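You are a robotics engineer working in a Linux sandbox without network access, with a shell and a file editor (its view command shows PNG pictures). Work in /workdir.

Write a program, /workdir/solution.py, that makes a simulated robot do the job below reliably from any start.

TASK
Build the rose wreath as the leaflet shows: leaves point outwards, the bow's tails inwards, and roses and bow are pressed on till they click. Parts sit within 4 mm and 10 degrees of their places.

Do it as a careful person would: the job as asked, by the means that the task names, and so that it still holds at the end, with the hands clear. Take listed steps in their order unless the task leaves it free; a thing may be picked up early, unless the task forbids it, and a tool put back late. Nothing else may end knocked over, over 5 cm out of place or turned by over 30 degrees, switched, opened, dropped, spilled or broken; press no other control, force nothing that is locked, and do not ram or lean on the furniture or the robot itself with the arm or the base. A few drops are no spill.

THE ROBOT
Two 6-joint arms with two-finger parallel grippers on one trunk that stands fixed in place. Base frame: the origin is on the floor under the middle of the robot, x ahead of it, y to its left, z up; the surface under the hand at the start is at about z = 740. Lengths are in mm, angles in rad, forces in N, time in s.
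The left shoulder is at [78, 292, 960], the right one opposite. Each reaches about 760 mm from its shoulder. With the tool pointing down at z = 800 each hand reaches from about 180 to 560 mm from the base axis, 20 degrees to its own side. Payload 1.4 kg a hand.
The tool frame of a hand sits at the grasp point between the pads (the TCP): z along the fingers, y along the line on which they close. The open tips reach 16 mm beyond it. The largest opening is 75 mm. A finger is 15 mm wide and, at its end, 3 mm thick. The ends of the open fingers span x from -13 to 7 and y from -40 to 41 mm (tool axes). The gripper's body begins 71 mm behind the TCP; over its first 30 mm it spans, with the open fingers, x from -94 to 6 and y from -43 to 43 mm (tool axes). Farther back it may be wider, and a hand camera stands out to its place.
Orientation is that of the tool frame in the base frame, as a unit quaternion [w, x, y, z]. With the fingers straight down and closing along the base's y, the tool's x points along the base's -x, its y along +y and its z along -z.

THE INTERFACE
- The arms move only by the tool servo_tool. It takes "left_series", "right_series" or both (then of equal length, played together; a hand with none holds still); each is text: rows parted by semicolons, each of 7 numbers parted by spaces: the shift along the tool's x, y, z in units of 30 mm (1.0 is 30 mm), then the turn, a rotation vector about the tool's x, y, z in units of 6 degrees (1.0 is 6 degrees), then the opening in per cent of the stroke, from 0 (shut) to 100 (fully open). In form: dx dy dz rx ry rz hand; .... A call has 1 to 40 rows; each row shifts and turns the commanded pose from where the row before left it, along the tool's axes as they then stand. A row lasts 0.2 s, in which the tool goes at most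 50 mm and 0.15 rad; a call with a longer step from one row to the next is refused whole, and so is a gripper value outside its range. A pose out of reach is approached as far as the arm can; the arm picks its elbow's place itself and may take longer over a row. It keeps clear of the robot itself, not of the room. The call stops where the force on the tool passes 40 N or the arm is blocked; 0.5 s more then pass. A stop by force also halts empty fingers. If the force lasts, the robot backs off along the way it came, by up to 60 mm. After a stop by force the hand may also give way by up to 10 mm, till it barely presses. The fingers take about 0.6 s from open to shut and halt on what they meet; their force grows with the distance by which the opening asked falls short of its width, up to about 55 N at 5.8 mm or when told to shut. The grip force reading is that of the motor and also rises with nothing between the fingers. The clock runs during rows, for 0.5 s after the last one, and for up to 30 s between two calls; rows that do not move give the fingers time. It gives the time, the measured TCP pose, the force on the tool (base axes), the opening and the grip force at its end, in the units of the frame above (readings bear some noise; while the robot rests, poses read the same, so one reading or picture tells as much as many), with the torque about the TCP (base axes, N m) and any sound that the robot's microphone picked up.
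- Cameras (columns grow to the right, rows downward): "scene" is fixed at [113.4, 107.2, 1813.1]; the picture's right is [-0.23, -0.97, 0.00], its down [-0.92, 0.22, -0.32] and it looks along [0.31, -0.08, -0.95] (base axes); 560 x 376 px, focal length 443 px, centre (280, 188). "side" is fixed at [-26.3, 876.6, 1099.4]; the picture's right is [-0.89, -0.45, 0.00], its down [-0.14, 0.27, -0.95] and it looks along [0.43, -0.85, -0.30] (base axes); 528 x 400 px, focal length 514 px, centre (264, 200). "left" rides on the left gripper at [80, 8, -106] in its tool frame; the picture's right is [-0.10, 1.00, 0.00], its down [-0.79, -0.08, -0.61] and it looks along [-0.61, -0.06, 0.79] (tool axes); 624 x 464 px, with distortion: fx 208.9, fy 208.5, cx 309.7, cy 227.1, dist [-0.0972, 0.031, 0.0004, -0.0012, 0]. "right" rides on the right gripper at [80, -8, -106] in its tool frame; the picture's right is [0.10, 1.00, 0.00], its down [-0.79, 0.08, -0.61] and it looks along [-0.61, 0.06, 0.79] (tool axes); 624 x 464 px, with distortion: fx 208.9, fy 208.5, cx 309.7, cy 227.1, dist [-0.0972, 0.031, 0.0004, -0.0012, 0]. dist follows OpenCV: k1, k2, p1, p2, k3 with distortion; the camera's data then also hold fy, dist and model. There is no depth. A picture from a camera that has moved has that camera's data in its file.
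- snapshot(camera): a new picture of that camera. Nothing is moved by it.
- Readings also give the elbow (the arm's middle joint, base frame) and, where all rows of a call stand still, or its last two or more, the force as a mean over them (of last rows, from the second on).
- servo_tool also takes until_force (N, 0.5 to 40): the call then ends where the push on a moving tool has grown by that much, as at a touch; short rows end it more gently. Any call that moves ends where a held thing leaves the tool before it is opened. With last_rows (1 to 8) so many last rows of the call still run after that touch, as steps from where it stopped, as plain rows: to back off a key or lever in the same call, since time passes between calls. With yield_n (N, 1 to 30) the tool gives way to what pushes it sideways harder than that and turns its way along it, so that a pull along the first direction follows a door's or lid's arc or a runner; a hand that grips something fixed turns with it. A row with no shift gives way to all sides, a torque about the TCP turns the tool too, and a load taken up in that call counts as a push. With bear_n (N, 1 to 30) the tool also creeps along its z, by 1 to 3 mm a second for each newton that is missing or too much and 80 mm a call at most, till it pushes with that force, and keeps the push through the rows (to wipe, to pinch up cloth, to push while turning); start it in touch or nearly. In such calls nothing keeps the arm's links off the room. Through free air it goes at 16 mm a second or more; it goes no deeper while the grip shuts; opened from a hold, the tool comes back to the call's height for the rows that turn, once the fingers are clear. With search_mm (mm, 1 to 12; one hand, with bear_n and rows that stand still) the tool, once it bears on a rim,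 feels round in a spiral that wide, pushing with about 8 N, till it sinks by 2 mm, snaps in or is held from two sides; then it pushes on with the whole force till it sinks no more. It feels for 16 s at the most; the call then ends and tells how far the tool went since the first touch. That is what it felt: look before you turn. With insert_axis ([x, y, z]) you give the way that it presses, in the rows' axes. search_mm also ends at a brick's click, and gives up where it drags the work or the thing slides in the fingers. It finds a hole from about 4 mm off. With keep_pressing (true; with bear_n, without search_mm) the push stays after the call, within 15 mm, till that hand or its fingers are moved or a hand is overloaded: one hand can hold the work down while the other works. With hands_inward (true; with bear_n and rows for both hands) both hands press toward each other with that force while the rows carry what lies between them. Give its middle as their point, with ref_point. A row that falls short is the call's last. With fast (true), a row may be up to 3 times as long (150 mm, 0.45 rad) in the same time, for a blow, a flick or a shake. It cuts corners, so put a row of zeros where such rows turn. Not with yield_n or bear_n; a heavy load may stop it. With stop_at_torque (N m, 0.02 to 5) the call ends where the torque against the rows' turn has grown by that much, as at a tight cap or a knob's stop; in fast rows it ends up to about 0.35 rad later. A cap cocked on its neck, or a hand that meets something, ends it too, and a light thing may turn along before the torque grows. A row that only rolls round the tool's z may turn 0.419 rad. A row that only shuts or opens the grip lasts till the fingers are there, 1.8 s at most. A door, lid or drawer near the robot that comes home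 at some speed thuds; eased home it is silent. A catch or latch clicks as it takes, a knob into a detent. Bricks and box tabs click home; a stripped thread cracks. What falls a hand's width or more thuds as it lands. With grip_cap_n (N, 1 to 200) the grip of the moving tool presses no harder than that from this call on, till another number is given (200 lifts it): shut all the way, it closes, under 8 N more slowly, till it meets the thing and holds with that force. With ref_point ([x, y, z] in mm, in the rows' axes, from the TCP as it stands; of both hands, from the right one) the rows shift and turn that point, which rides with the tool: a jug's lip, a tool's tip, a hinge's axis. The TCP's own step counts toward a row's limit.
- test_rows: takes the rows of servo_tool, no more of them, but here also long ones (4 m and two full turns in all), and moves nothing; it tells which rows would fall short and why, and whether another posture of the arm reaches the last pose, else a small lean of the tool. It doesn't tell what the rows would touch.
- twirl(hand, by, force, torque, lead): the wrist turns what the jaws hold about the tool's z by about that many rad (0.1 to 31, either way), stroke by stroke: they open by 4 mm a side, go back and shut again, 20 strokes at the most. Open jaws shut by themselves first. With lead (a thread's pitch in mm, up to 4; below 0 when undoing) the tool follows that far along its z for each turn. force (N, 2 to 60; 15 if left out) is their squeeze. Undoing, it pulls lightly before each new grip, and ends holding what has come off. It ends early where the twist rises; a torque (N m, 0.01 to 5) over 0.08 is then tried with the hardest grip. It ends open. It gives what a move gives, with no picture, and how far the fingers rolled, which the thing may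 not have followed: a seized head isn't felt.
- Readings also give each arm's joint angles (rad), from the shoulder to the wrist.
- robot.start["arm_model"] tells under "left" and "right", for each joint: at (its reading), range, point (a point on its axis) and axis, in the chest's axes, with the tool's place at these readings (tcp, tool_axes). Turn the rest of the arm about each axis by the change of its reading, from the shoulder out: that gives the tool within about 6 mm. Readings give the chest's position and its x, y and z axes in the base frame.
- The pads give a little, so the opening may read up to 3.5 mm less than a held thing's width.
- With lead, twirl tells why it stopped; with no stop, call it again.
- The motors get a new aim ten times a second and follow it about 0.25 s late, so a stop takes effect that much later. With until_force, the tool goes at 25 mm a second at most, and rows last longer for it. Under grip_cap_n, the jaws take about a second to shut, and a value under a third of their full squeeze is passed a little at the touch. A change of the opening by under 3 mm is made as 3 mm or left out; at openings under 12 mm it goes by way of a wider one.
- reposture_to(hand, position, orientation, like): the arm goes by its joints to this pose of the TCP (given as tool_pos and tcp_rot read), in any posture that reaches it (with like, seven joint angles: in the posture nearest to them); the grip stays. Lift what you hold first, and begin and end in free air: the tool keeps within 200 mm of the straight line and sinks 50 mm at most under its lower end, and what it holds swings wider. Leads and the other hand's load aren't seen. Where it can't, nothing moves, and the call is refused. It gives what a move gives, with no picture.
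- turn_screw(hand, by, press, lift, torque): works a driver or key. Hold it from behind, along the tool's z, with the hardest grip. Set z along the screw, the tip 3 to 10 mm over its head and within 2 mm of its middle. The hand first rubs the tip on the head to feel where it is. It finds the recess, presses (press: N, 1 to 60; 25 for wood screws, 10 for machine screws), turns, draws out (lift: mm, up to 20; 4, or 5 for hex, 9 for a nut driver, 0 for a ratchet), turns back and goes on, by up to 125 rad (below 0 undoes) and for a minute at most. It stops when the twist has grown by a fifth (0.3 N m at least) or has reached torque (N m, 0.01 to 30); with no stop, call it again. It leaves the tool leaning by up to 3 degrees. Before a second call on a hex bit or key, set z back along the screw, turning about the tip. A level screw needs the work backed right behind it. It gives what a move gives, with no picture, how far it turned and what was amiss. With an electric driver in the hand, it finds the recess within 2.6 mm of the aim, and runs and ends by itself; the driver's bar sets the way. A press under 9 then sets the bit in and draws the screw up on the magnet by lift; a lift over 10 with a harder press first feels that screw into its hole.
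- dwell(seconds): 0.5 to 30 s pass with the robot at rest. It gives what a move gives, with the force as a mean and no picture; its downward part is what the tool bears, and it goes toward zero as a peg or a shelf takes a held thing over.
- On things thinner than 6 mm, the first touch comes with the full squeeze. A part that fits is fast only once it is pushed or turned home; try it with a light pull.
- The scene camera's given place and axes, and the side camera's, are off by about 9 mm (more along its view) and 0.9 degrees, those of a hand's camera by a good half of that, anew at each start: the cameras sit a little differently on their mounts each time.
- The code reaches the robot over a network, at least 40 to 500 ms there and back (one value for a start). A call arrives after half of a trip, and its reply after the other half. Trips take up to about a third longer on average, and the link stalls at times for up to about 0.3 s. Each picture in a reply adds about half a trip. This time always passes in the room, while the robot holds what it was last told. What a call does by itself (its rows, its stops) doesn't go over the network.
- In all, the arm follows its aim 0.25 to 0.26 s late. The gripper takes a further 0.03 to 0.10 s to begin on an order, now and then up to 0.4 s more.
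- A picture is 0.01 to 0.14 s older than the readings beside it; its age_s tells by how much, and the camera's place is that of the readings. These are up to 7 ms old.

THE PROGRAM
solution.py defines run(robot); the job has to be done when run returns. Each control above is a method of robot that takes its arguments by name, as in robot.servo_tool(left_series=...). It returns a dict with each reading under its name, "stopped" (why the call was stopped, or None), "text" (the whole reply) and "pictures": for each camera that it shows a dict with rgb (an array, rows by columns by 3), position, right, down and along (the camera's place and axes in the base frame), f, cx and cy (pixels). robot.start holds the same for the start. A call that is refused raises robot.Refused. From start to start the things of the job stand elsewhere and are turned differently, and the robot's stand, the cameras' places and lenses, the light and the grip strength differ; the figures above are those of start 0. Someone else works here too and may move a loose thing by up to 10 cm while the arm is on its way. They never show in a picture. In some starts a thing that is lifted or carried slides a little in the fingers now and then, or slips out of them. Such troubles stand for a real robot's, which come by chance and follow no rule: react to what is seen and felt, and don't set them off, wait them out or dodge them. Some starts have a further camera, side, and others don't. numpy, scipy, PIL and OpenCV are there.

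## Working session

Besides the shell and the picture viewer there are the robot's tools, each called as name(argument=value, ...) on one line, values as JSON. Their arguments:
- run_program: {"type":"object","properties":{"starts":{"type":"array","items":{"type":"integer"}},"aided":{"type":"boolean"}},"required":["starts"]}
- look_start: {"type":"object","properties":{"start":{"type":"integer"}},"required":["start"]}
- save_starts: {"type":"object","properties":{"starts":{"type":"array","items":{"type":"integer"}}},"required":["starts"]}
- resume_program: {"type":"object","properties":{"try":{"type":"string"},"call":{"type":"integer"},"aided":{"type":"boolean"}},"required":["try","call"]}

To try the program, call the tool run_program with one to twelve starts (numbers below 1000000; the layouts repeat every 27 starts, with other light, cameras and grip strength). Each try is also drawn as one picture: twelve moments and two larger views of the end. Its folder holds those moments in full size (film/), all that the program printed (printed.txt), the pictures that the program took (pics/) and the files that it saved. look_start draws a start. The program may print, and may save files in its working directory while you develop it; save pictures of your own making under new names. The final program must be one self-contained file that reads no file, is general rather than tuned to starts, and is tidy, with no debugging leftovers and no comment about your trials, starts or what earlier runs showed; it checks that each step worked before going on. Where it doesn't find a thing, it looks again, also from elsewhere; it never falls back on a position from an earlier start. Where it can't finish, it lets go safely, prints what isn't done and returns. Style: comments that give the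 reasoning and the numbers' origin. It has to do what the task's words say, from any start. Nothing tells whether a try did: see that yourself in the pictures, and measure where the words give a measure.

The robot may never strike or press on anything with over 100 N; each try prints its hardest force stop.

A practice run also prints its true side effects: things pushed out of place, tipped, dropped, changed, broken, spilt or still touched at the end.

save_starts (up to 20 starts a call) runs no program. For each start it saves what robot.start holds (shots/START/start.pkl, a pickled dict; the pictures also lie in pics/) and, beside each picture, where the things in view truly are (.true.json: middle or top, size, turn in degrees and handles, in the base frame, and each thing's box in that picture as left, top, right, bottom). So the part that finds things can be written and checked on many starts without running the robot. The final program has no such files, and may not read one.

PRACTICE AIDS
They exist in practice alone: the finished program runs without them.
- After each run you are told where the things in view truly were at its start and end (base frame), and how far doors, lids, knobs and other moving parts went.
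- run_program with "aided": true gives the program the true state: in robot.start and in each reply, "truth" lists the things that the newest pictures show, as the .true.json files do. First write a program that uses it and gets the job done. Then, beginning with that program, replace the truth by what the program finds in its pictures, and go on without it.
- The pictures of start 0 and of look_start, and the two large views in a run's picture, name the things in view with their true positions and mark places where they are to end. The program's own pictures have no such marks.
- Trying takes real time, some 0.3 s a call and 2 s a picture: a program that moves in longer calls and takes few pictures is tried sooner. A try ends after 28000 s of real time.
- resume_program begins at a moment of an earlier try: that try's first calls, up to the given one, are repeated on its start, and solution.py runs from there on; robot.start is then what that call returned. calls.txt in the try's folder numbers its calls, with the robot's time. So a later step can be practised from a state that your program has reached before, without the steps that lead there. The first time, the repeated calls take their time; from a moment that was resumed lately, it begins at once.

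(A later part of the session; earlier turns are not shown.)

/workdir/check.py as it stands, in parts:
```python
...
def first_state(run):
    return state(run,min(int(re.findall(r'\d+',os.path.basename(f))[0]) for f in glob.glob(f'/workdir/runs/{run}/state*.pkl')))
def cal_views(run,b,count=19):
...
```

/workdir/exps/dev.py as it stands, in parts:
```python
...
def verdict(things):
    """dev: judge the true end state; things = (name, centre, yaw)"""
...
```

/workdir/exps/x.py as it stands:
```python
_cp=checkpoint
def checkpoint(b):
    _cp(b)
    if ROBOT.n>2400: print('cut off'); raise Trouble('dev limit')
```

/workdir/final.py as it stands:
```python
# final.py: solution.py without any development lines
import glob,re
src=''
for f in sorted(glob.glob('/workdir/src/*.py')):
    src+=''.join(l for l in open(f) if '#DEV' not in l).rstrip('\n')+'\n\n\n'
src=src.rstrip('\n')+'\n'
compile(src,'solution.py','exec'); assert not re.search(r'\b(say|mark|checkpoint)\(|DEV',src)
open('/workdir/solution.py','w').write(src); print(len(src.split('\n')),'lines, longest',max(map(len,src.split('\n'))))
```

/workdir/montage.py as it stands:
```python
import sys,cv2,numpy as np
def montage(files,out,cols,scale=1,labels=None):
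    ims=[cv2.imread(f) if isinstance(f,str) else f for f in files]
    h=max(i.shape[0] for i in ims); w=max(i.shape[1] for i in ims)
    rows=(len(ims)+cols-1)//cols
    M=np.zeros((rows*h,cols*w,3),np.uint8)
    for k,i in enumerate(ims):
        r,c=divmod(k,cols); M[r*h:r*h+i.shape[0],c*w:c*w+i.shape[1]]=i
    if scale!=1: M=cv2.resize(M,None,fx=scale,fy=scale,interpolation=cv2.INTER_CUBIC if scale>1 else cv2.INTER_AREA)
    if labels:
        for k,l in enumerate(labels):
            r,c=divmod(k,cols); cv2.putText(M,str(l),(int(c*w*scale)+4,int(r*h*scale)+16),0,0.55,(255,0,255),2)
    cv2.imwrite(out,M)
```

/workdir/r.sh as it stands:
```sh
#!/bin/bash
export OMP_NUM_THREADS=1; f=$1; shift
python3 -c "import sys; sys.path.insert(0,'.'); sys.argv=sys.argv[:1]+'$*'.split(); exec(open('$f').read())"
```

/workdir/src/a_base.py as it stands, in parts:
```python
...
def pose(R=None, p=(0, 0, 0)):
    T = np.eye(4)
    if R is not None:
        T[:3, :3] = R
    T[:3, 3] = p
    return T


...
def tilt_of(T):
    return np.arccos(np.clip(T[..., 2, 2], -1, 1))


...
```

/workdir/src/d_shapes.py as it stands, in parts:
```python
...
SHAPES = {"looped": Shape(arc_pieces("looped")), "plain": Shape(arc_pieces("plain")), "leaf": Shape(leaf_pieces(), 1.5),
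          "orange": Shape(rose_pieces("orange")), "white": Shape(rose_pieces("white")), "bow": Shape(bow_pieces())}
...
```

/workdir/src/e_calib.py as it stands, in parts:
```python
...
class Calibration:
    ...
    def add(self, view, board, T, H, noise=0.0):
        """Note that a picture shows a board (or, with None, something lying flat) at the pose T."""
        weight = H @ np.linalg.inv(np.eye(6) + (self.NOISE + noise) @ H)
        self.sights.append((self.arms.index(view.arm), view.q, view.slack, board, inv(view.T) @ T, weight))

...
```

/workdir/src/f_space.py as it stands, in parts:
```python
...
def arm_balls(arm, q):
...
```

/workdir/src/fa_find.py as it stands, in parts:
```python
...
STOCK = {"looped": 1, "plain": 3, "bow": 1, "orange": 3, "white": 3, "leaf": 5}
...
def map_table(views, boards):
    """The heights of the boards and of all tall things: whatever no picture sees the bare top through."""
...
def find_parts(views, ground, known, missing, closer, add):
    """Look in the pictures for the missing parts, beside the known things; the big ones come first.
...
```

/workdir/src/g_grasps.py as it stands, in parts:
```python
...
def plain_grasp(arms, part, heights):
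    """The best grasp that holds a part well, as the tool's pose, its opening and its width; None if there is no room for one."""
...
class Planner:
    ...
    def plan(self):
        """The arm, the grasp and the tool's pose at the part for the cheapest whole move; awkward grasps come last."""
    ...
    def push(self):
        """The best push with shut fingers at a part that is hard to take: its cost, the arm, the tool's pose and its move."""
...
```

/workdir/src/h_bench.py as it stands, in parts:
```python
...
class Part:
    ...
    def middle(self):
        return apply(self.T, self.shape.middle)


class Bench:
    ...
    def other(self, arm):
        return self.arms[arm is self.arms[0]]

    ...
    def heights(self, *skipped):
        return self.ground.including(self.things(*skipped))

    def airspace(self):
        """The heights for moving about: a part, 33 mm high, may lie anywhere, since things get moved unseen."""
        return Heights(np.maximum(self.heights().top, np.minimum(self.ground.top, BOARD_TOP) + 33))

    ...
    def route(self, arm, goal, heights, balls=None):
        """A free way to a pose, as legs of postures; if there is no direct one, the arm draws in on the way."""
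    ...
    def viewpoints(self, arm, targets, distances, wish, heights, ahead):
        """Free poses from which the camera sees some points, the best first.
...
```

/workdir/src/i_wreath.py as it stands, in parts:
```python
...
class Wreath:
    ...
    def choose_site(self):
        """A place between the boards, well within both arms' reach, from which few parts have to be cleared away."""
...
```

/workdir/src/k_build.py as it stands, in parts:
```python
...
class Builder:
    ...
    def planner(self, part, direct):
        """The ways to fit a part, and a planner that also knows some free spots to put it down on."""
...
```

```bash
cd /workdir && cat > tmp/eq.py <<'EOF'
from check import *
np.set_printoptions(precision=3,suppress=True,linewidth=250)
for run in ('064_start159','064_start175'):
    b=first_state(run); bench=b.bench
    b.wreath.choose_site(); print(b.wreath.site[:2,3])
    views=cal_views(run,b)
    g=map_table(views,bench.calibration.boards); print(g.top.sum(),g.table.sum())
    found=[]
    find_parts(views,bench.ground,lambda:[(SHAPES[k],T) for k,T in found],lambda:[k for k,c in STOCK.items() for _ in range(c-sum(f[0]==k for f in found))],lambda p,n:[],lambda k,T:found.append((k,T)))
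    for k,T in found: print(k,T[:3,3])
    seen_=set()
    for p in bench.parts:
        if p.kind in seen_ and tilt_of(p.T)<0.9: continue
        seen_.add(p.kind)
        pl=b.planner(p,True)[1]; arm,gr,T=pl.plan(); print(p.kind,pl.cost,arm and arm.side,gr,None if T is None else T[:3,3])
        if p.kind=='leaf':
            r=pl.push(); print('push',r[0],r[3]); pg=plain_grasp(bench.arms,p,bench.heights(p)); print(pg and pg[0][0,:3,3])
        if arm:
            legs=bench.route(arm,T@pose(None,[0,0,-38]),bench.airspace(),arm_balls(bench.other(arm),bench.other(arm).q)); print(legs and [l.sum().round(4) for l in legs])
            print([v[:3,3] for v in itertools.islice(bench.viewpoints(arm,p.middle[None],(165,215),lambda w:3-3*w[:,2],bench.airspace(),()),2)])
EOF
export OMP_NUM_THREADS=1
time ./r.sh tmp/eq.py > tmp/eq_old.txt 2>&1; python3 build.py exps/dev.py exps/x.py; time ./r.sh tmp/eq.py > tmp/eq_new.txt 2>&1; wc -l tmp/eq_*.txt; diff tmp/eq_old.txt tmp/eq_new.txt && echo SAME; tail -5 tmp/eq_new.txt; python3 final.py
```

```text
  79 tmp/eq_new.txt
  79 tmp/eq_old.txt
 158 total
SAME
leaf 0.6642861213925801 right 42 [ 577.805 -267.81   776.208]
push 4.2292947372538965 [  7.315 -23.906   0.   ]
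[ 577.805 -267.81   776.208]
[np.float64(76.963), np.float64(9.1372)]
[array([ 608.299, -328.965,  840.754]), array([ 624.06 , -327.976,  833.547])]
2837 lines, longest 130
real	1m48.391s
user	1m48.758s
sys	0m2.549s

real	1m52.831s
user	1m53.330s
sys	0m1.701s
```

```bash
cd /workdir && cp -r src src_065 && cp solution.py tmp/final_065.py && ls runs/064_start159/film runs/064_start159 | grep -v state | head -50; df -h . | tail -1; grep -n "import\|open(" solution.py | head -20
```

```text
runs/064_start159:
calls.txt
film
film.png
log.txt
marks.pkl
pics
printed.txt
solution.py

runs/064_start159/film:
00_0s.png
01_53s.png
02_147s.png
03_236s.png
04_370s.png
05_568s.png
06_921s.png
07_1137s.png
08_1397s.png
09_1730s.png
10_2131s.png
11_2325s.png
/dev/vda        252G   20G   62G  25% /
13:import contextlib
14:import copy
15:import functools
16:import itertools
17:import re
19:import cv2
20:import numpy as np
21:from scipy.linalg import block_diag
22:from scipy.spatial.distance import cdist
23:from scipy.spatial.transform import Rotation
```

run_program(starts=[200,201,202,203,204,205,206,207,208,209,210,211], aided=false)

```text
start 200: the program ran to its end; ended at 2420 s after 1213 calls; force stops 0; side effects: none; picture: runs/065_start200/film.png
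truly, at the start (base frame, mm): looped wreath arc middle [582.0, 32.0, 751.0], turned 94.0 degrees; plain wreath arc middle [566.0, 315.0, 765.0], turned 78.0 degrees; plain wreath arc middle [480.0, 340.0, 765.0], turned -91.0 degrees; plain wreath arc middle [412.0, 342.0, 765.0], turned -91.0 degrees; leaf sprig middle [564.0, 183.0, 742.0], turned -11.0 degrees; leaf sprig middle [490.0, -223.0, 759.0], turned -2.0 degrees; leaf sprig middle [395.0, -455.0, 742.0], turned -166.0 degrees; leaf sprig middle [322.0, -220.0, 749.0], turned 50.0 degrees; leaf sprig middle [356.0, -68.0, 742.0], turned 5.0 degrees; wreath rose middle [353.0, 0.0, 756.0], turned 130.0 degrees; wreath rose middle [276.0, -61.0, 756.0], turned 34.0 degrees; wreath rose middle [416.0, -219.0, 770.0], turned -92.0 degrees; wreath rose middle [452.0, -12.0, 756.0], turned -105.0 degrees; wreath rose middle [458.0, -299.0, 770.0], turned -2.0 degrees; wreath rose middle [584.0, -348.0, 758.0], turned -158.0 degrees; satin bow middle [301.0, 396.0, 759.0], turned -59.0 degrees
truly, at the end (base frame, mm): looped wreath arc middle [363.0, 100.0, 751.0], turned -10.0 degrees; plain wreath arc middle [278.0, 28.0, 751.0], turned 81.0 degrees; plain wreath arc middle [416.0, 2.0, 751.0], turned -100.0 degrees; plain wreath arc middle [334.0, -54.0, 751.0], turned 170.0 degrees; leaf sprig middle [329.0, -93.0, 759.0], turned -100.0 degrees; leaf sprig middle [455.0, -4.0, 759.0], turned -10.0 degrees; leaf sprig middle [239.0, 33.0, 759.0], turned 171.0 degrees; leaf sprig middle [313.0, 119.0, 759.0], turned 108.0 degrees; leaf sprig middle [414.0, 102.0, 759.0], turned 52.0 degrees; wreath rose middle [415.0, -29.0, 770.0], turned 96.0 degrees; wreath rose middle [279.0, 58.0, 770.0], turned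 171.0 degrees; wreath rose middle [304.0, -53.0, 770.0], turned 120.0 degrees; wreath rose middle [269.0, -4.0, 770.0], turned 44.0 degrees; wreath rose middle [366.0, -63.0, 770.0], turned -97.0 degrees; wreath rose middle [426.0, 33.0, 770.0], turned -34.0 degrees; satin bow middle [358.0, 76.0, 769.0], turned -9.0 degrees
Setback: the white rose does not click on
The wreath is built.

start 201: the program ran to its end; ended at 2753 s after 1615 calls; force stops 1, the hardest at 40 N; side effects: none; picture: runs/065_start201/film.png
truly, at the start (base frame, mm): looped wreath arc middle [617.0, -67.0, 751.0], turned 125.0 degrees; plain wreath arc middle [600.0, 117.0, 751.0], turned -175.0 degrees; plain wreath arc middle [546.0, 271.0, 765.0], turned -102.0 degrees; plain wreath arc middle [480.0, 285.0, 765.0], turned -102.0 degrees; leaf sprig middle [482.0, -10.0, 742.0], turned -19.0 degrees; leaf sprig middle [577.0, -310.0, 759.0], turned 0.0 degrees; leaf sprig middle [610.0, -471.0, 742.0], turned 176.0 degrees; leaf sprig middle [429.0, -102.0, 742.0], turned -17.0 degrees; leaf sprig middle [388.0, -516.0, 742.0], turned -118.0 degrees; wreath rose middle [468.0, -482.0, 756.0], turned -101.0 degrees; wreath rose middle [367.0, -258.0, 756.0], turned 119.0 degrees; wreath rose middle [502.0, -310.0, 770.0], turned -90.0 degrees; wreath rose middle [545.0, -460.0, 756.0], turned 172.0 degrees; wreath rose middle [730.0, -249.0, 756.0], turned -156.0 degrees; wreath rose middle [691.0, -396.0, 756.0], turned 93.0 degrees; satin bow middle [437.0, 146.0, 754.0], turned -50.0 degrees
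truly, at the end (base frame, mm): looped wreath arc middle [354.0, 67.0, 751.0], turned 79.0 degrees; plain wreath arc middle [424.0, -20.0, 751.0], turned 168.0 degrees; plain wreath arc middle [452.0, 118.0, 751.0], turned -11.0 degrees; plain wreath arc middle [507.0, 34.0, 751.0], turned -101.0 degrees; leaf sprig middle [546.0, 28.0, 759.0], turned -11.0 degrees; leaf sprig middle [458.0, 157.0, 759.0], turned 79.0 degrees; leaf sprig middle [334.0, 17.0, 759.0], turned -163.0 degrees; leaf sprig middle [353.0, 118.0, 759.0], turned 141.0 degrees; leaf sprig middle [417.0, -58.0, 759.0], turned -102.0 degrees; wreath rose middle [394.0, -17.0, 770.0], turned -22.0 degrees; wreath rose middle [483.0, 116.0, 770.0], turned 87.0 degrees; wreath rose middle [505.0, 4.0, 770.0], turned -159.0 degrees; wreath rose middle [455.0, -30.0, 770.0], turned -85.0 degrees; wreath rose middle [517.0, 65.0, 770.0], turned 98.0 degrees; wreath rose middle [421.0, 128.0, 770.0], turned 109.0 degrees; satin bow middle [378.0, 61.0, 769.0], turned 80.0 degrees
Setback: the leaf was not gripped well
Setback: the left arm fell short
Setback: no free way for the right arm
Setback: the arc does not go into its joint
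Setback: the white rose may have been moved
The wreath is built.

start 202: the program ran to its end; ended at 2694 s after 1219 calls; force stops 0; side effects: none; picture: runs/065_start202/film.png
truly, at the start (base frame, mm): looped wreath arc middle [686.0, -23.0, 751.0], turned -119.0 degrees; plain wreath arc middle [670.0, 271.0, 760.0], turned -99.0 degrees; plain wreath arc middle [556.0, 251.0, 765.0], turned -85.0 degrees; plain wreath arc middle [488.0, 245.0, 765.0], turned -85.0 degrees; leaf sprig middle [395.0, -339.0, 749.0], turned -8.0 degrees; leaf sprig middle [577.0, -260.0, 759.0], turned 0.0 degrees; leaf sprig middle [631.0, -452.0, 742.0], turned 11.0 degrees; leaf sprig middle [492.0, -41.0, 742.0], turned 109.0 degrees; leaf sprig middle [573.0, -71.0, 742.0], turned -91.0 degrees; wreath rose middle [441.0, -404.0, 756.0], turned -63.0 degrees; wreath rose middle [642.0, -233.0, 770.0], turned -8.0 degrees; wreath rose middle [496.0, -216.0, 770.0], turned 52.0 degrees; wreath rose middle [513.0, -444.0, 756.0], turned -166.0 degrees; wreath rose middle [380.0, -10.0, 756.0], turned -44.0 degrees; wreath rose middle [535.0, -357.0, 770.0], turned 105.0 degrees; satin bow middle [536.0, 94.0, 754.0], turned 73.0 degrees
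truly, at the end (base frame, mm): looped wreath arc middle [526.0, -29.0, 751.0], turned -89.0 degrees; plain wreath arc middle [440.0, -101.0, 751.0], turned -178.0 degrees; plain wreath arc middle [439.0, 38.0, 751.0], turned 2.0 degrees; plain wreath arc middle [370.0, -32.0, 751.0], turned 91.0 degrees; leaf sprig middle [537.0, -79.0, 759.0], turned -27.0 degrees; leaf sprig middle [535.0, 23.0, 759.0], turned 29.0 degrees; leaf sprig middle [436.0, 78.0, 759.0], turned 92.0 degrees; leaf sprig middle [443.0, -140.0, 759.0], turned -88.0 degrees; leaf sprig middle [330.0, -34.0, 759.0], turned -179.0 degrees; wreath rose middle [410.0, -106.0, 770.0], turned -149.0 degrees; wreath rose middle [365.0, -2.0, 770.0], turned -24.0 degrees; wreath rose middle [469.0, 43.0, 770.0], turned 93.0 degrees; wreath rose middle [473.0, -104.0, 770.0], turned 116.0 degrees; wreath rose middle [366.0, -65.0, 770.0], turned 99.0 degrees; wreath rose middle [407.0, 41.0, 770.0], turned 63.0 degrees; satin bow middle [501.0, -29.0, 769.0], turned -89.0 degrees
The wreath is built.

start 203: the program ran to its end; ended at 2359 s after 1259 calls; force stops 0; side effects: none; picture: runs/065_start203/film.png
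truly, at the start (base frame, mm): looped wreath arc middle [600.0, 50.0, 751.0], turned -14.0 degrees; plain wreath arc middle [329.0, 196.0, 761.0], turned 76.0 degrees; plain wreath arc middle [479.0, 343.0, 765.0], turned -81.0 degrees; plain wreath arc middle [412.0, 333.0, 765.0], turned -81.0 degrees; leaf sprig middle [505.0, 148.0, 742.0], turned 1.0 degrees; leaf sprig middle [527.0, -260.0, 759.0], turned 0.0 degrees; leaf sprig middle [351.0, -426.0, 742.0], turned -139.0 degrees; leaf sprig middle [425.0, 112.0, 742.0], turned 73.0 degrees; leaf sprig middle [422.0, -31.0, 742.0], turned -176.0 degrees; wreath rose middle [303.0, 22.0, 756.0], turned 85.0 degrees; wreath rose middle [515.0, -92.0, 756.0], turned 158.0 degrees; wreath rose middle [452.0, -260.0, 770.0], turned -90.0 degrees; wreath rose middle [662.0, -128.0, 756.0], turned 48.0 degrees; wreath rose middle [441.0, -433.0, 756.0], turned -156.0 degrees; wreath rose middle [679.0, -286.0, 756.0], turned 44.0 degrees; satin bow middle [593.0, 226.0, 757.0], turned 177.0 degrees
truly, at the end (base frame, mm): looped wreath arc middle [474.0, -20.0, 751.0], turned -91.0 degrees; plain wreath arc middle [318.0, -16.0, 751.0], turned 89.0 degrees; plain wreath arc middle [390.0, 51.0, 751.0], turned -1.0 degrees; plain wreath arc middle [386.0, -88.0, 751.0], turned 180.0 degrees; leaf sprig middle [387.0, -127.0, 759.0], turned -90.0 degrees; leaf sprig middle [484.0, -70.0, 759.0], turned -29.0 degrees; leaf sprig middle [485.0, 33.0, 759.0], turned 27.0 degrees; leaf sprig middle [278.0, -16.0, 759.0], turned 179.0 degrees; leaf sprig middle [389.0, 91.0, 759.0], turned 89.0 degrees; wreath rose middle [420.0, 55.0, 770.0], turned 96.0 degrees; wreath rose middle [314.0, 14.0, 770.0], turned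 -148.0 degrees; wreath rose middle [356.0, -92.0, 770.0], turned 112.0 degrees; wreath rose middle [358.0, 56.0, 770.0], turned 66.0 degrees; wreath rose middle [313.0, -48.0, 770.0], turned 72.0 degrees; wreath rose middle [418.0, -92.0, 770.0], turned 10.0 degrees; satin bow middle [450.0, -18.0, 769.0], turned -91.0 degrees
Setback: the plain arc may have been moved
Setback: the plain arc is not where it was
The wreath is built.

start 204: the program ran to its end; ended at 1937 s after 842 calls; force stops 0; side effects: none; picture: runs/065_start204/film.png
truly, at the start (base frame, mm): looped wreath arc middle [500.0, 90.0, 751.0], turned 66.0 degrees; plain wreath arc middle [313.0, 167.0, 751.0], turned -75.0 degrees; plain wreath arc middle [384.0, 347.0, 765.0], turned -95.0 degrees; plain wreath arc middle [317.0, 354.0, 765.0], turned -95.0 degrees; leaf sprig middle [576.0, -296.0, 742.0], turned -89.0 degrees; leaf sprig middle [427.0, -160.0, 759.0], turned 0.0 degrees; leaf sprig middle [396.0, 53.0, 742.0], turned 7.0 degrees; leaf sprig middle [209.0, -139.0, 742.0], turned -178.0 degrees; leaf sprig middle [562.0, -35.0, 742.0], turned 49.0 degrees; wreath rose middle [414.0, -78.0, 770.0], turned -69.0 degrees; wreath rose middle [360.0, -343.0, 756.0], turned -178.0 degrees; wreath rose middle [383.0, -217.0, 770.0], turned 82.0 degrees; wreath rose middle [257.0, -310.0, 756.0], turned 13.0 degrees; wreath rose middle [282.0, 44.0, 756.0], turned 90.0 degrees; wreath rose middle [298.0, -225.0, 770.0], turned 171.0 degrees; satin bow middle [468.0, 212.0, 762.0], turned 82.0 degrees
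truly, at the end (base frame, mm): looped wreath arc middle [274.0, 119.0, 751.0], turned 63.0 degrees; plain wreath arc middle [383.0, 139.0, 751.0], turned -27.0 degrees; plain wreath arc middle [412.0, 46.0, 751.0], turned -117.0 degrees; plain wreath arc middle [318.0, 18.0, 751.0], turned 153.0 degrees; leaf sprig middle [448.0, 29.0, 759.0], turned -27.0 degrees; leaf sprig middle [288.0, 168.0, 759.0], turned 125.0 degrees; leaf sprig middle [400.0, 175.0, 759.0], turned 63.0 degrees; leaf sprig middle [188.0, -141.0, 723.0], turned -1.0 degrees; leaf sprig middle [302.0, -18.0, 759.0], turned -117.0 degrees; wreath rose middle [414.0, -78.0, 770.0], turned -69.0 degrees; wreath rose middle [360.0, -343.0, 756.0], turned -178.0 degrees; wreath rose middle [383.0, -217.0, 770.0], turned 82.0 degrees; wreath rose middle [257.0, -310.0, 756.0], turned 13.0 degrees; wreath rose middle [526.0, 194.0, 756.0], turned 84.0 degrees; wreath rose middle [298.0, -225.0, 770.0], turned 171.0 degrees; satin bow middle [350.0, 302.0, 768.0], turned -1.0 degrees
Setback: the leaf was not gripped well
Setback: the leaf is not where it was
Setback: no leaf is found
Setback: the leaf is not where it was
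Setback: no leaf is found
Setback: the leaf is not where it was
Setback: no leaf is found
Setback: the leaf is not where it was
Setback: no leaf is found
Setback: the leaf is not where it was
Setback: no leaf is found
Setback: the leaf is not where it was
Setback: no leaf is found
Not done: the five leaves, the orange roses, the white roses, the bow.

start 205: the program ran to its end; ended at 2924 s after 1455 calls; force stops 0; side effects: none; picture: runs/065_start205/film.png
truly, at the start (base frame, mm): looped wreath arc middle [574.0, 35.0, 751.0], turned -72.0 degrees; plain wreath arc middle [544.0, 355.0, 765.0], turned 71.0 degrees; plain wreath arc middle [451.0, 309.0, 765.0], turned -111.0 degrees; plain wreath arc middle [387.0, 333.0, 765.0], turned -111.0 degrees; leaf sprig middle [521.0, -394.0, 742.0], turned -163.0 degrees; leaf sprig middle [477.0, -210.0, 759.0], turned 0.0 degrees; leaf sprig middle [391.0, -434.0, 742.0], turned 175.0 degrees; leaf sprig middle [562.0, -104.0, 745.0], turned 129.0 degrees; leaf sprig middle [348.0, 0.0, 742.0], turned -107.0 degrees; wreath rose middle [264.0, 109.0, 756.0], turned 19.0 degrees; wreath rose middle [463.0, -70.0, 756.0], turned -53.0 degrees; wreath rose middle [393.0, -230.0, 770.0], turned 1.0 degrees; wreath rose middle [530.0, -271.0, 770.0], turned -18.0 degrees; wreath rose middle [281.0, -207.0, 757.0], turned -141.0 degrees; wreath rose middle [321.0, -72.0, 756.0], turned 173.0 degrees; satin bow middle [254.0, 326.0, 755.0], turned -106.0 degrees
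truly, at the end (base frame, mm): looped wreath arc middle [440.0, 58.0, 751.0], turned -91.0 degrees; plain wreath arc middle [356.0, 130.0, 751.0], turned 0.0 degrees; plain wreath arc middle [284.0, 62.0, 751.0], turned 89.0 degrees; plain wreath arc middle [351.0, -10.0, 751.0], turned 179.0 degrees; leaf sprig middle [351.0, -50.0, 759.0], turned -91.0 degrees; leaf sprig middle [449.0, 8.0, 759.0], turned -29.0 degrees; leaf sprig middle [244.0, 61.0, 759.0], turned 179.0 degrees; leaf sprig middle [450.0, 111.0, 759.0], turned 27.0 degrees; leaf sprig middle [355.0, 169.0, 759.0], turned 90.0 degrees; wreath rose middle [321.0, -14.0, 770.0], turned 66.0 degrees; wreath rose middle [386.0, 134.0, 770.0], turned 18.0 degrees; wreath rose middle [280.0, 92.0, 770.0], turned -20.0 degrees; wreath rose middle [279.0, 29.0, 770.0], turned 30.0 degrees; wreath rose middle [383.0, -15.0, 770.0], turned -46.0 degrees; wreath rose middle [324.0, 134.0, 770.0], turned -61.0 degrees; satin bow middle [415.0, 60.0, 769.0], turned -91.0 degrees
Setback: the leaf is not where it was
The wreath is built.

start 206: the program ran to its end; ended at 2329 s after 1060 calls; force stops 0; side effects: none; picture: runs/065_start206/film.png
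truly, at the start (base frame, mm): looped wreath arc middle [582.0, 224.0, 751.0], turned -177.0 degrees; plain wreath arc middle [577.0, 547.0, 765.0], turned 108.0 degrees; plain wreath arc middle [461.0, 487.0, 765.0], turned -100.0 degrees; plain wreath arc middle [364.0, 453.0, 765.0], turned -104.0 degrees; leaf sprig middle [450.0, 92.0, 742.0], turned 75.0 degrees; leaf sprig middle [477.0, -110.0, 759.0], turned 0.0 degrees; leaf sprig middle [508.0, -321.0, 742.0], turned -33.0 degrees; leaf sprig middle [369.0, 152.0, 742.0], turned 126.0 degrees; leaf sprig middle [605.0, 74.0, 742.0], turned -118.0 degrees; wreath rose middle [284.0, 148.0, 756.0], turned -8.0 degrees; wreath rose middle [512.0, 3.0, 770.0], turned -152.0 degrees; wreath rose middle [394.0, -94.0, 770.0], turned -23.0 degrees; wreath rose middle [544.0, -245.0, 757.0], turned -102.0 degrees; wreath rose middle [388.0, -202.0, 770.0], turned -122.0 degrees; wreath rose middle [319.0, -173.0, 770.0], turned -89.0 degrees; satin bow middle [366.0, 259.0, 754.0], turned 174.0 degrees
truly, at the end (base frame, mm): looped wreath arc middle [435.0, 124.0, 751.0], turned -90.0 degrees; plain wreath arc middle [351.0, 196.0, 751.0], turned -1.0 degrees; plain wreath arc middle [348.0, 57.0, 751.0], turned 179.0 degrees; plain wreath arc middle [280.0, 128.0, 751.0], turned 90.0 degrees; leaf sprig middle [350.0, 236.0, 759.0], turned 89.0 degrees; leaf sprig middle [445.0, 74.0, 759.0], turned -28.0 degrees; leaf sprig middle [445.0, 176.0, 759.0], turned 28.0 degrees; leaf sprig middle [241.0, 127.0, 759.0], turned 180.0 degrees; leaf sprig middle [349.0, 17.0, 759.0], turned -91.0 degrees; wreath rose middle [276.0, 158.0, 770.0], turned 149.0 degrees; wreath rose middle [381.0, 200.0, 770.0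], turned -100.0 degrees; wreath rose middle [318.0, 53.0, 770.0], turned 170.0 degrees; wreath rose middle [380.0, 52.0, 770.0], turned -8.0 degrees; wreath rose middle [276.0, 96.0, 770.0], turned -120.0 degrees; wreath rose middle [318.0, 201.0, 770.0], turned 7.0 degrees; satin bow middle [410.0, 125.0, 769.0], turned -90.0 degrees
Setback: stopped in row 6 (left hand): the held thing left the tool; the commanded pose is now the measured one
Setback: the plain arc is not where it was
Setback: the plain arc is not where it was
The wreath is built.

start 207: the program ran to its end; ended at 2698 s after 1170 calls; force stops 0; side effects: none; picture: runs/065_start207/film.png
truly, at the start (base frame, mm): looped wreath arc middle [579.0, 57.0, 751.0], turned 150.0 degrees; plain wreath arc middle [618.0, 422.0, 762.0], turned 117.0 degrees; plain wreath arc middle [509.0, 401.0, 765.0], turned -75.0 degrees; plain wreath arc middle [443.0, 384.0, 765.0], turned -75.0 degrees; leaf sprig middle [304.0, -292.0, 742.0], turned 59.0 degrees; leaf sprig middle [527.0, -210.0, 759.0], turned 0.0 degrees; leaf sprig middle [309.0, -129.0, 742.0], turned -89.0 degrees; leaf sprig middle [639.0, -54.0, 742.0], turned -2.0 degrees; leaf sprig middle [342.0, -27.0, 742.0], turned 105.0 degrees; wreath rose middle [464.0, -67.0, 756.0], turned -174.0 degrees; wreath rose middle [502.0, -137.0, 770.0], turned -123.0 degrees; wreath rose middle [438.0, -154.0, 770.0], turned -178.0 degrees; wreath rose middle [578.0, -354.0, 756.0], turned 50.0 degrees; wreath rose middle [459.0, -314.0, 770.0], turned 173.0 degrees; wreath rose middle [629.0, -274.0, 757.0], turned -105.0 degrees; satin bow middle [343.0, 391.0, 768.0], turned -31.0 degrees
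truly, at the end (base frame, mm): looped wreath arc middle [326.0, 58.0, 751.0], turned 77.0 degrees; plain wreath arc middle [391.0, -31.0, 751.0], turned 166.0 degrees; plain wreath arc middle [426.0, 104.0, 751.0], turned -14.0 degrees; plain wreath arc middle [475.0, 19.0, 751.0], turned -103.0 degrees; leaf sprig middle [327.0, 108.0, 759.0], turned 139.0 degrees; leaf sprig middle [514.0, 11.0, 759.0], turned -13.0 degrees; leaf sprig middle [304.0, 9.0, 759.0], turned -165.0 degrees; leaf sprig middle [434.0, 143.0, 759.0], turned 76.0 degrees; leaf sprig middle [383.0, -70.0, 759.0], turned -104.0 degrees; wreath rose middle [361.0, -28.0, 770.0], turned -166.0 degrees; wreath rose middle [472.0, -11.0, 770.0], turned 177.0 degrees; wreath rose middle [456.0, 101.0, 770.0], turned -25.0 degrees; wreath rose middle [422.0, -43.0, 770.0], turned 102.0 degrees; wreath rose middle [395.0, 116.0, 770.0], turned 84.0 degrees; wreath rose middle [487.0, 50.0, 770.0], turned -13.0 degrees; satin bow middle [349.0, 51.0, 769.0], turned 77.0 degrees
Setback: the looped arc may have been moved
Setback: the leaf has slipped out
Setback: the leaf may have been moved
The wreath is built.

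start 208: the program ran to its end; ended at 2790 s after 1196 calls; force stops 0; side effects: none; picture: runs/065_start208/film.png
truly, at the start (base frame, mm): looped wreath arc middle [586.0, -6.0, 751.0], turned -99.0 degrees; plain wreath arc middle [584.0, 383.0, 762.0], turned 87.0 degrees; plain wreath arc middle [476.0, 337.0, 765.0], turned -88.0 degrees; plain wreath arc middle [408.0, 335.0, 765.0], turned -88.0 degrees; leaf sprig middle [537.0, 134.0, 742.0], turned 4.0 degrees; leaf sprig middle [477.0, -260.0, 759.0], turned 0.0 degrees; leaf sprig middle [412.0, -462.0, 742.0], turned -172.0 degrees; leaf sprig middle [649.0, -362.0, 742.0], turned -91.0 degrees; leaf sprig middle [545.0, -437.0, 742.0], turned 137.0 degrees; wreath rose middle [628.0, -162.0, 756.0], turned -115.0 degrees; wreath rose middle [276.0, -309.0, 756.0], turned -153.0 degrees; wreath rose middle [402.0, -260.0, 770.0], turned -90.0 degrees; wreath rose middle [375.0, 46.0, 756.0], turned -178.0 degrees; wreath rose middle [393.0, -112.0, 756.0], turned 45.0 degrees; wreath rose middle [323.0, -76.0, 756.0], turned -174.0 degrees; satin bow middle [294.0, 408.0, 757.0], turned 67.0 degrees
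truly, at the end (base frame, mm): looped wreath arc middle [438.0, -15.0, 751.0], turned -90.0 degrees; plain wreath arc middle [353.0, 55.0, 751.0], turned 0.0 degrees; plain wreath arc middle [350.0, -84.0, 751.0], turned 180.0 degrees; plain wreath arc middle [282.0, -13.0, 751.0], turned 90.0 degrees; leaf sprig middle [352.0, 95.0, 759.0], turned 90.0 degrees; leaf sprig middle [449.0, -65.0, 759.0], turned -28.0 degrees; leaf sprig middle [243.0, -14.0, 759.0], turned 180.0 degrees; leaf sprig middle [448.0, 37.0, 759.0], turned 28.0 degrees; leaf sprig middle [352.0, -124.0, 759.0], turned -90.0 degrees; wreath rose middle [383.0, 59.0, 770.0], turned -94.0 degrees; wreath rose middle [278.0, 17.0, 770.0], turned -151.0 degrees; wreath rose middle [320.0, -88.0, 770.0], turned 131.0 degrees; wreath rose middle [321.0, 59.0, 770.0], turned -75.0 degrees; wreath rose middle [383.0, -88.0, 770.0], turned -54.0 degrees; wreath rose middle [278.0, -45.0, 770.0], turned 150.0 degrees; satin bow middle [414.0, -14.0, 769.0], turned -89.0 degrees
Setback: the looped arc has slipped out
Setback: the plain arc may have been moved
Setback: the plain arc is not where it was
Setback: the leaf is not where it was
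The wreath is built.

start 209: the program ran to its end; ended at 1909 s after 1090 calls; force stops 0; side effects: none; picture: runs/065_start209/film.png
truly, at the start (base frame, mm): looped wreath arc middle [549.0, 151.0, 751.0], turned -75.0 degrees; plain wreath arc middle [530.0, 309.0, 762.0], turned -28.0 degrees; plain wreath arc middle [435.0, 434.0, 765.0], turned -102.0 degrees; plain wreath arc middle [369.0, 449.0, 765.0], turned -102.0 degrees; leaf sprig middle [687.0, -223.0, 742.0], turned 66.0 degrees; leaf sprig middle [477.0, -160.0, 759.0], turned 0.0 degrees; leaf sprig middle [463.0, 27.0, 742.0], turned 112.0 degrees; leaf sprig middle [562.0, -146.0, 749.0], turned -159.0 degrees; leaf sprig middle [422.0, -340.0, 742.0], turned -9.0 degrees; wreath rose middle [284.0, -68.0, 758.0], turned 43.0 degrees; wreath rose middle [491.0, -335.0, 756.0], turned 67.0 degrees; wreath rose middle [381.0, -107.0, 770.0], turned 76.0 degrees; wreath rose middle [350.0, 48.0, 756.0], turned -59.0 degrees; wreath rose middle [541.0, 0.0, 756.0], turned -34.0 degrees; wreath rose middle [281.0, -287.0, 756.0], turned 16.0 degrees; satin bow middle [307.0, 563.0, 768.0], turned -159.0 degrees
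truly, at the end (base frame, mm): looped wreath arc middle [268.0, 131.0, 751.0], turned 61.0 degrees; plain wreath arc middle [404.0, 53.0, 751.0], turned -119.0 degrees; plain wreath arc middle [379.0, 148.0, 751.0], turned -29.0 degrees; plain wreath arc middle [309.0, 27.0, 751.0], turned 152.0 degrees; leaf sprig middle [440.0, 35.0, 759.0], turned -29.0 degrees; leaf sprig middle [396.0, 183.0, 759.0], turned 61.0 degrees; leaf sprig middle [291.0, -8.0, 759.0], turned -118.0 degrees; leaf sprig middle [234.0, 89.0, 759.0], turned 179.0 degrees; leaf sprig middle [284.0, 179.0, 759.0], turned 123.0 degrees; wreath rose middle [281.0, 38.0, 770.0], turned 35.0 degrees; wreath rose middle [407.0, 137.0, 770.0], turned -15.0 degrees; wreath rose middle [393.0, 25.0, 770.0], turned 139.0 degrees; wreath rose middle [352.0, 167.0, 770.0], turned 54.0 degrees; wreath rose middle [424.0, 80.0, 770.0], turned 8.0 degrees; wreath rose middle [336.0, 8.0, 770.0], turned -65.0 degrees; satin bow middle [289.0, 118.0, 769.0], turned 62.0 degrees
The wreath is built.

start 210: the program ran to its end; ended at 2657 s after 1395 calls; force stops 0; side effects: none; picture: runs/065_start210/film.png
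truly, at the start (base frame, mm): looped wreath arc middle [588.0, 218.0, 751.0], turned 136.0 degrees; plain wreath arc middle [633.0, 443.0, 760.0], turned 46.0 degrees; plain wreath arc middle [495.0, 484.0, 765.0], turned -81.0 degrees; plain wreath arc middle [428.0, 473.0, 765.0], turned -81.0 degrees; leaf sprig middle [386.0, 68.0, 742.0], turned -34.0 degrees; leaf sprig middle [527.0, -110.0, 759.0], turned 0.0 degrees; leaf sprig middle [549.0, -246.0, 750.0], turned 30.0 degrees; leaf sprig middle [570.0, 79.0, 742.0], turned -131.0 degrees; leaf sprig middle [499.0, -307.0, 742.0], turned 136.0 degrees; wreath rose middle [621.0, -290.0, 756.0], turned 99.0 degrees; wreath rose middle [358.0, -293.0, 756.0], turned -26.0 degrees; wreath rose middle [452.0, -110.0, 770.0], turned -90.0 degrees; wreath rose middle [462.0, 88.0, 756.0], turned -89.0 degrees; wreath rose middle [655.0, 71.0, 756.0], turned -115.0 degrees; wreath rose middle [302.0, -138.0, 756.0], turned 125.0 degrees; satin bow middle [398.0, 323.0, 754.0], turned 56.0 degrees
truly, at the end (base frame, mm): looped wreath arc middle [473.0, 133.0, 751.0], turned -85.0 degrees; plain wreath arc middle [382.0, 196.0, 751.0], turned 5.0 degrees; plain wreath arc middle [392.0, 57.0, 751.0], turned -175.0 degrees; plain wreath arc middle [319.0, 121.0, 751.0], turned 95.0 degrees; leaf sprig middle [487.0, 84.0, 759.0], turned -23.0 degrees; leaf sprig middle [478.0, 186.0, 759.0], turned 33.0 degrees; leaf sprig middle [378.0, 235.0, 759.0], turned 95.0 degrees; leaf sprig middle [279.0, 116.0, 759.0], turned -175.0 degrees; leaf sprig middle [397.0, 17.0, 759.0], turned -85.0 degrees; wreath rose middle [363.0, 50.0, 770.0], turned -113.0 degrees; wreath rose middle [312.0, 151.0, 770.0],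 turned 91.0 degrees; wreath rose middle [412.0, 202.0, 770.0], turned -33.0 degrees; wreath rose middle [425.0, 55.0, 770.0], turned -96.0 degrees; wreath rose middle [350.0, 197.0, 770.0], turned -46.0 degrees; wreath rose middle [318.0, 88.0, 770.0], turned 119.0 degrees; satin bow middle [448.0, 132.0, 769.0], turned -85.0 degrees
Setback: the leaf may have been moved
Setback: the leaf is not where it was
Setback: no leaf is found
Setback: the leaf may have been moved
The wreath is built.

start 211: the program ran to its end; ended at 2314 s after 1229 calls; force stops 0; side effects: none; picture: runs/065_start211/film.png
truly, at the start (base frame, mm): looped wreath arc middle [531.0, 8.0, 751.0], turned -116.0 degrees; plain wreath arc middle [506.0, 256.0, 762.0], turned 36.0 degrees; plain wreath arc middle [388.0, 271.0, 765.0], turned -87.0 degrees; plain wreath arc middle [320.0, 267.0, 765.0], turned -87.0 degrees; leaf sprig middle [587.0, -371.0, 742.0], turned 3.0 degrees; leaf sprig middle [427.0, -310.0, 759.0], turned 0.0 degrees; leaf sprig middle [257.0, -441.0, 742.0], turned -14.0 degrees; leaf sprig middle [344.0, -98.0, 742.0], turned 162.0 degrees; leaf sprig middle [421.0, -144.0, 742.0], turned -141.0 degrees; wreath rose middle [253.0, -255.0, 770.0], turned -31.0 degrees; wreath rose middle [578.0, -246.0, 756.0], turned -180.0 degrees; wreath rose middle [352.0, -310.0, 770.0], turned -90.0 degrees; wreath rose middle [346.0, -484.0, 756.0], turned 105.0 degrees; wreath rose middle [221.0, 36.0, 756.0], turned -126.0 degrees; wreath rose middle [495.0, -449.0, 756.0], turned -10.0 degrees; satin bow middle [414.0, 90.0, 754.0], turned -89.0 degrees
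truly, at the end (base frame, mm): looped wreath arc middle [434.0, -3.0, 751.0], turned -94.0 degrees; plain wreath arc middle [354.0, 73.0, 751.0], turned -4.0 degrees; plain wreath arc middle [342.0, -66.0, 751.0], turned 176.0 degrees; plain wreath arc middle [278.0, 11.0, 751.0], turned 86.0 degrees; leaf sprig middle [441.0, -54.0, 759.0], turned -32.0 degrees; leaf sprig middle [448.0, 49.0, 759.0], turned 24.0 degrees; leaf sprig middle [355.0, 112.0, 759.0], turned 86.0 degrees; leaf sprig middle [341.0, -105.0, 759.0], turned -94.0 degrees; leaf sprig middle [239.0, 12.0, 759.0], turned 176.0 degrees; wreath rose middle [384.0, 75.0, 770.0], turned -143.0 degrees; wreath rose middle [312.0, -68.0, 770.0], turned 77.0 degrees; wreath rose middle [276.0, 41.0, 770.0], turned 80.0 degrees; wreath rose middle [272.0, -22.0, 770.0], turned -177.0 degrees; wreath rose middle [375.0, -72.0, 770.0], turned 109.0 degrees; wreath rose middle [322.0, 79.0, 770.0], turned 91.0 degrees; satin bow middle [409.0, 0.0, 769.0], turned -94.0 degrees
Setback: no free way for the left arm
The wreath is built.
```

```bash
cd /workdir && cat > vd.py <<'EOF'
# vd.py: lines "start | looped | plain x3 | leaves x5 | roses x6 | bow" (z values checked by eye)
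import sys,re
from lib import *
exec(open('/workdir/exps/dev.py').read())
for line in sys.stdin:
    if not line.strip(): continue
    s,*cols=line.split('|'); t=[]
    for (name,z),col in zip((('looped',751),('plain',751),('leaf',759),('rose',770),('bow',769)),cols):
        for item in col.split(';'):
            v=[float(x) for x in item.split()]; t.append((name,[v[0],v[1],z],v[2] if len(v)>2 else 0))
    print(s,verdict(t))
EOF
python3 vd.py <<'EOF'
200|363 100 -10|278 28 81;416 2 -100;334 -54 170|329 -93 -100;455 -4 -10;239 33 171;313 119 108;414 102 52|415 -29;279 58;304 -53;269 -4;366 -63;426 33|358 76 -9
201|354 67 79|424 -20 168;452 118 -11;507 34 -101|546 28 -11;458 157 79;334 17 -163;353 118 141;417 -58 -102|394 -17;483 116;505 4;455 -30;517 65;421 128|378 61 80
202|526 -29 -89|440 -101 -178;439 38 2;370 -32 91|537 -79 -27;535 23 29;436 78 92;443 -140 -88;330 -34 -179|410 -106;365 -2;469 43;473 -104;366 -65;407 41|501 -29 -89
203|474 -20 -91|318 -16 89;390 51 -1;386 -88 180|387 -127 -90;484 -70 -29;485 33 27;278 -16 179;389 91 89|420 55;314 14;356 -92;358 56;313 -48;418 -92|450 -18 -91
205|440 58 -91|356 130 0;284 62 89;351 -10 179|351 -50 -91;449 8 -29;244 61 179;450 111 27;355 169 90|321 -14;386 134;280 92;279 29;383 -15;324 134|415 60 -91
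206|435 124 -90|351 196 -1;348 57 179;280 128 90|350 236 89;445 74 -28;445 176 28;241 127 180;349 17 -91|276 158;381 200;318 53;380 52;276 96;318 201|410 125 -90
207|326 58 77|391 -31 166;426 104 -14;475 19 -103|327 108 139;514 11 -13;304 9 -165;434 143 76;383 -70 -104|361 -28;472 -11;456 101;422 -43;395 116;487 50|349 51 77
208|438 -15 -90|353 55 0;350 -84 180;282 -13 90|352 95 90;449 -65 -28;243 -14 180;448 37 28;352 -124 -90|383 59;278 17;320 -88;321 59;383 -88;278 -45|414 -14 -89
209|268 131 61|404 53 -119;379 148 -29;309 27 152|440 35 -29;396 183 61;291 -8 -118;234 89 179;284 179 123|281 38;407 137;393 25;352 167;424 80;336 8|289 118 62
210|473 133 -85|382 196 5;392 57 -175;319 121 95|487 84 -23;478 186 33;378 235 95;279 116 -175;397 17 -85|363 50;312 151;412 202;425 55;350 197;318 88|448 132 -85
211|434 -3 -94|354 73 -4;342 -66 176;278 11 86|441 -54 -32;448 49 24;355 112 86;341 -105 -94;239 12 176|384 75;312 -68;276 41;272 -22;375 -72;322 79|409 0 -94
EOF
ls runs/065_start204 runs/065_start204/pics | head -20; ls runs/065_start204/pics | wc -l; head -3 runs/065_start204/calls.txt | cut -c1-200
```

```text
200 GOOD 1.4 mm 1 deg
201 GOOD 1.6 mm 1 deg
202 GOOD 2.9 mm 1 deg
203 GOOD 1.6 mm 1 deg
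205 GOOD 1.4 mm 1 deg
206 GOOD 2.1 mm 1 deg
207 GOOD 3.2 mm 1 deg
208 GOOD 1.5 mm 1 deg
209 GOOD 1.0 mm 1 deg
210 GOOD 2.3 mm 0 deg
211 GOOD 1.0 mm 0 deg
runs/065_start204:
calls.txt
film
film.png
pics
printed.txt
solution.py

runs/065_start204/pics:
000_left.json
000_left.png
000_right.json
000_right.png
000_scene.json
000_scene.png
000_side.json
000_side.png
004_scene.json
004_scene.png
006_left.json
538
1 4.6 s servo_tool
2 10.9 s servo_tool
3 11.3 s snapshot
```

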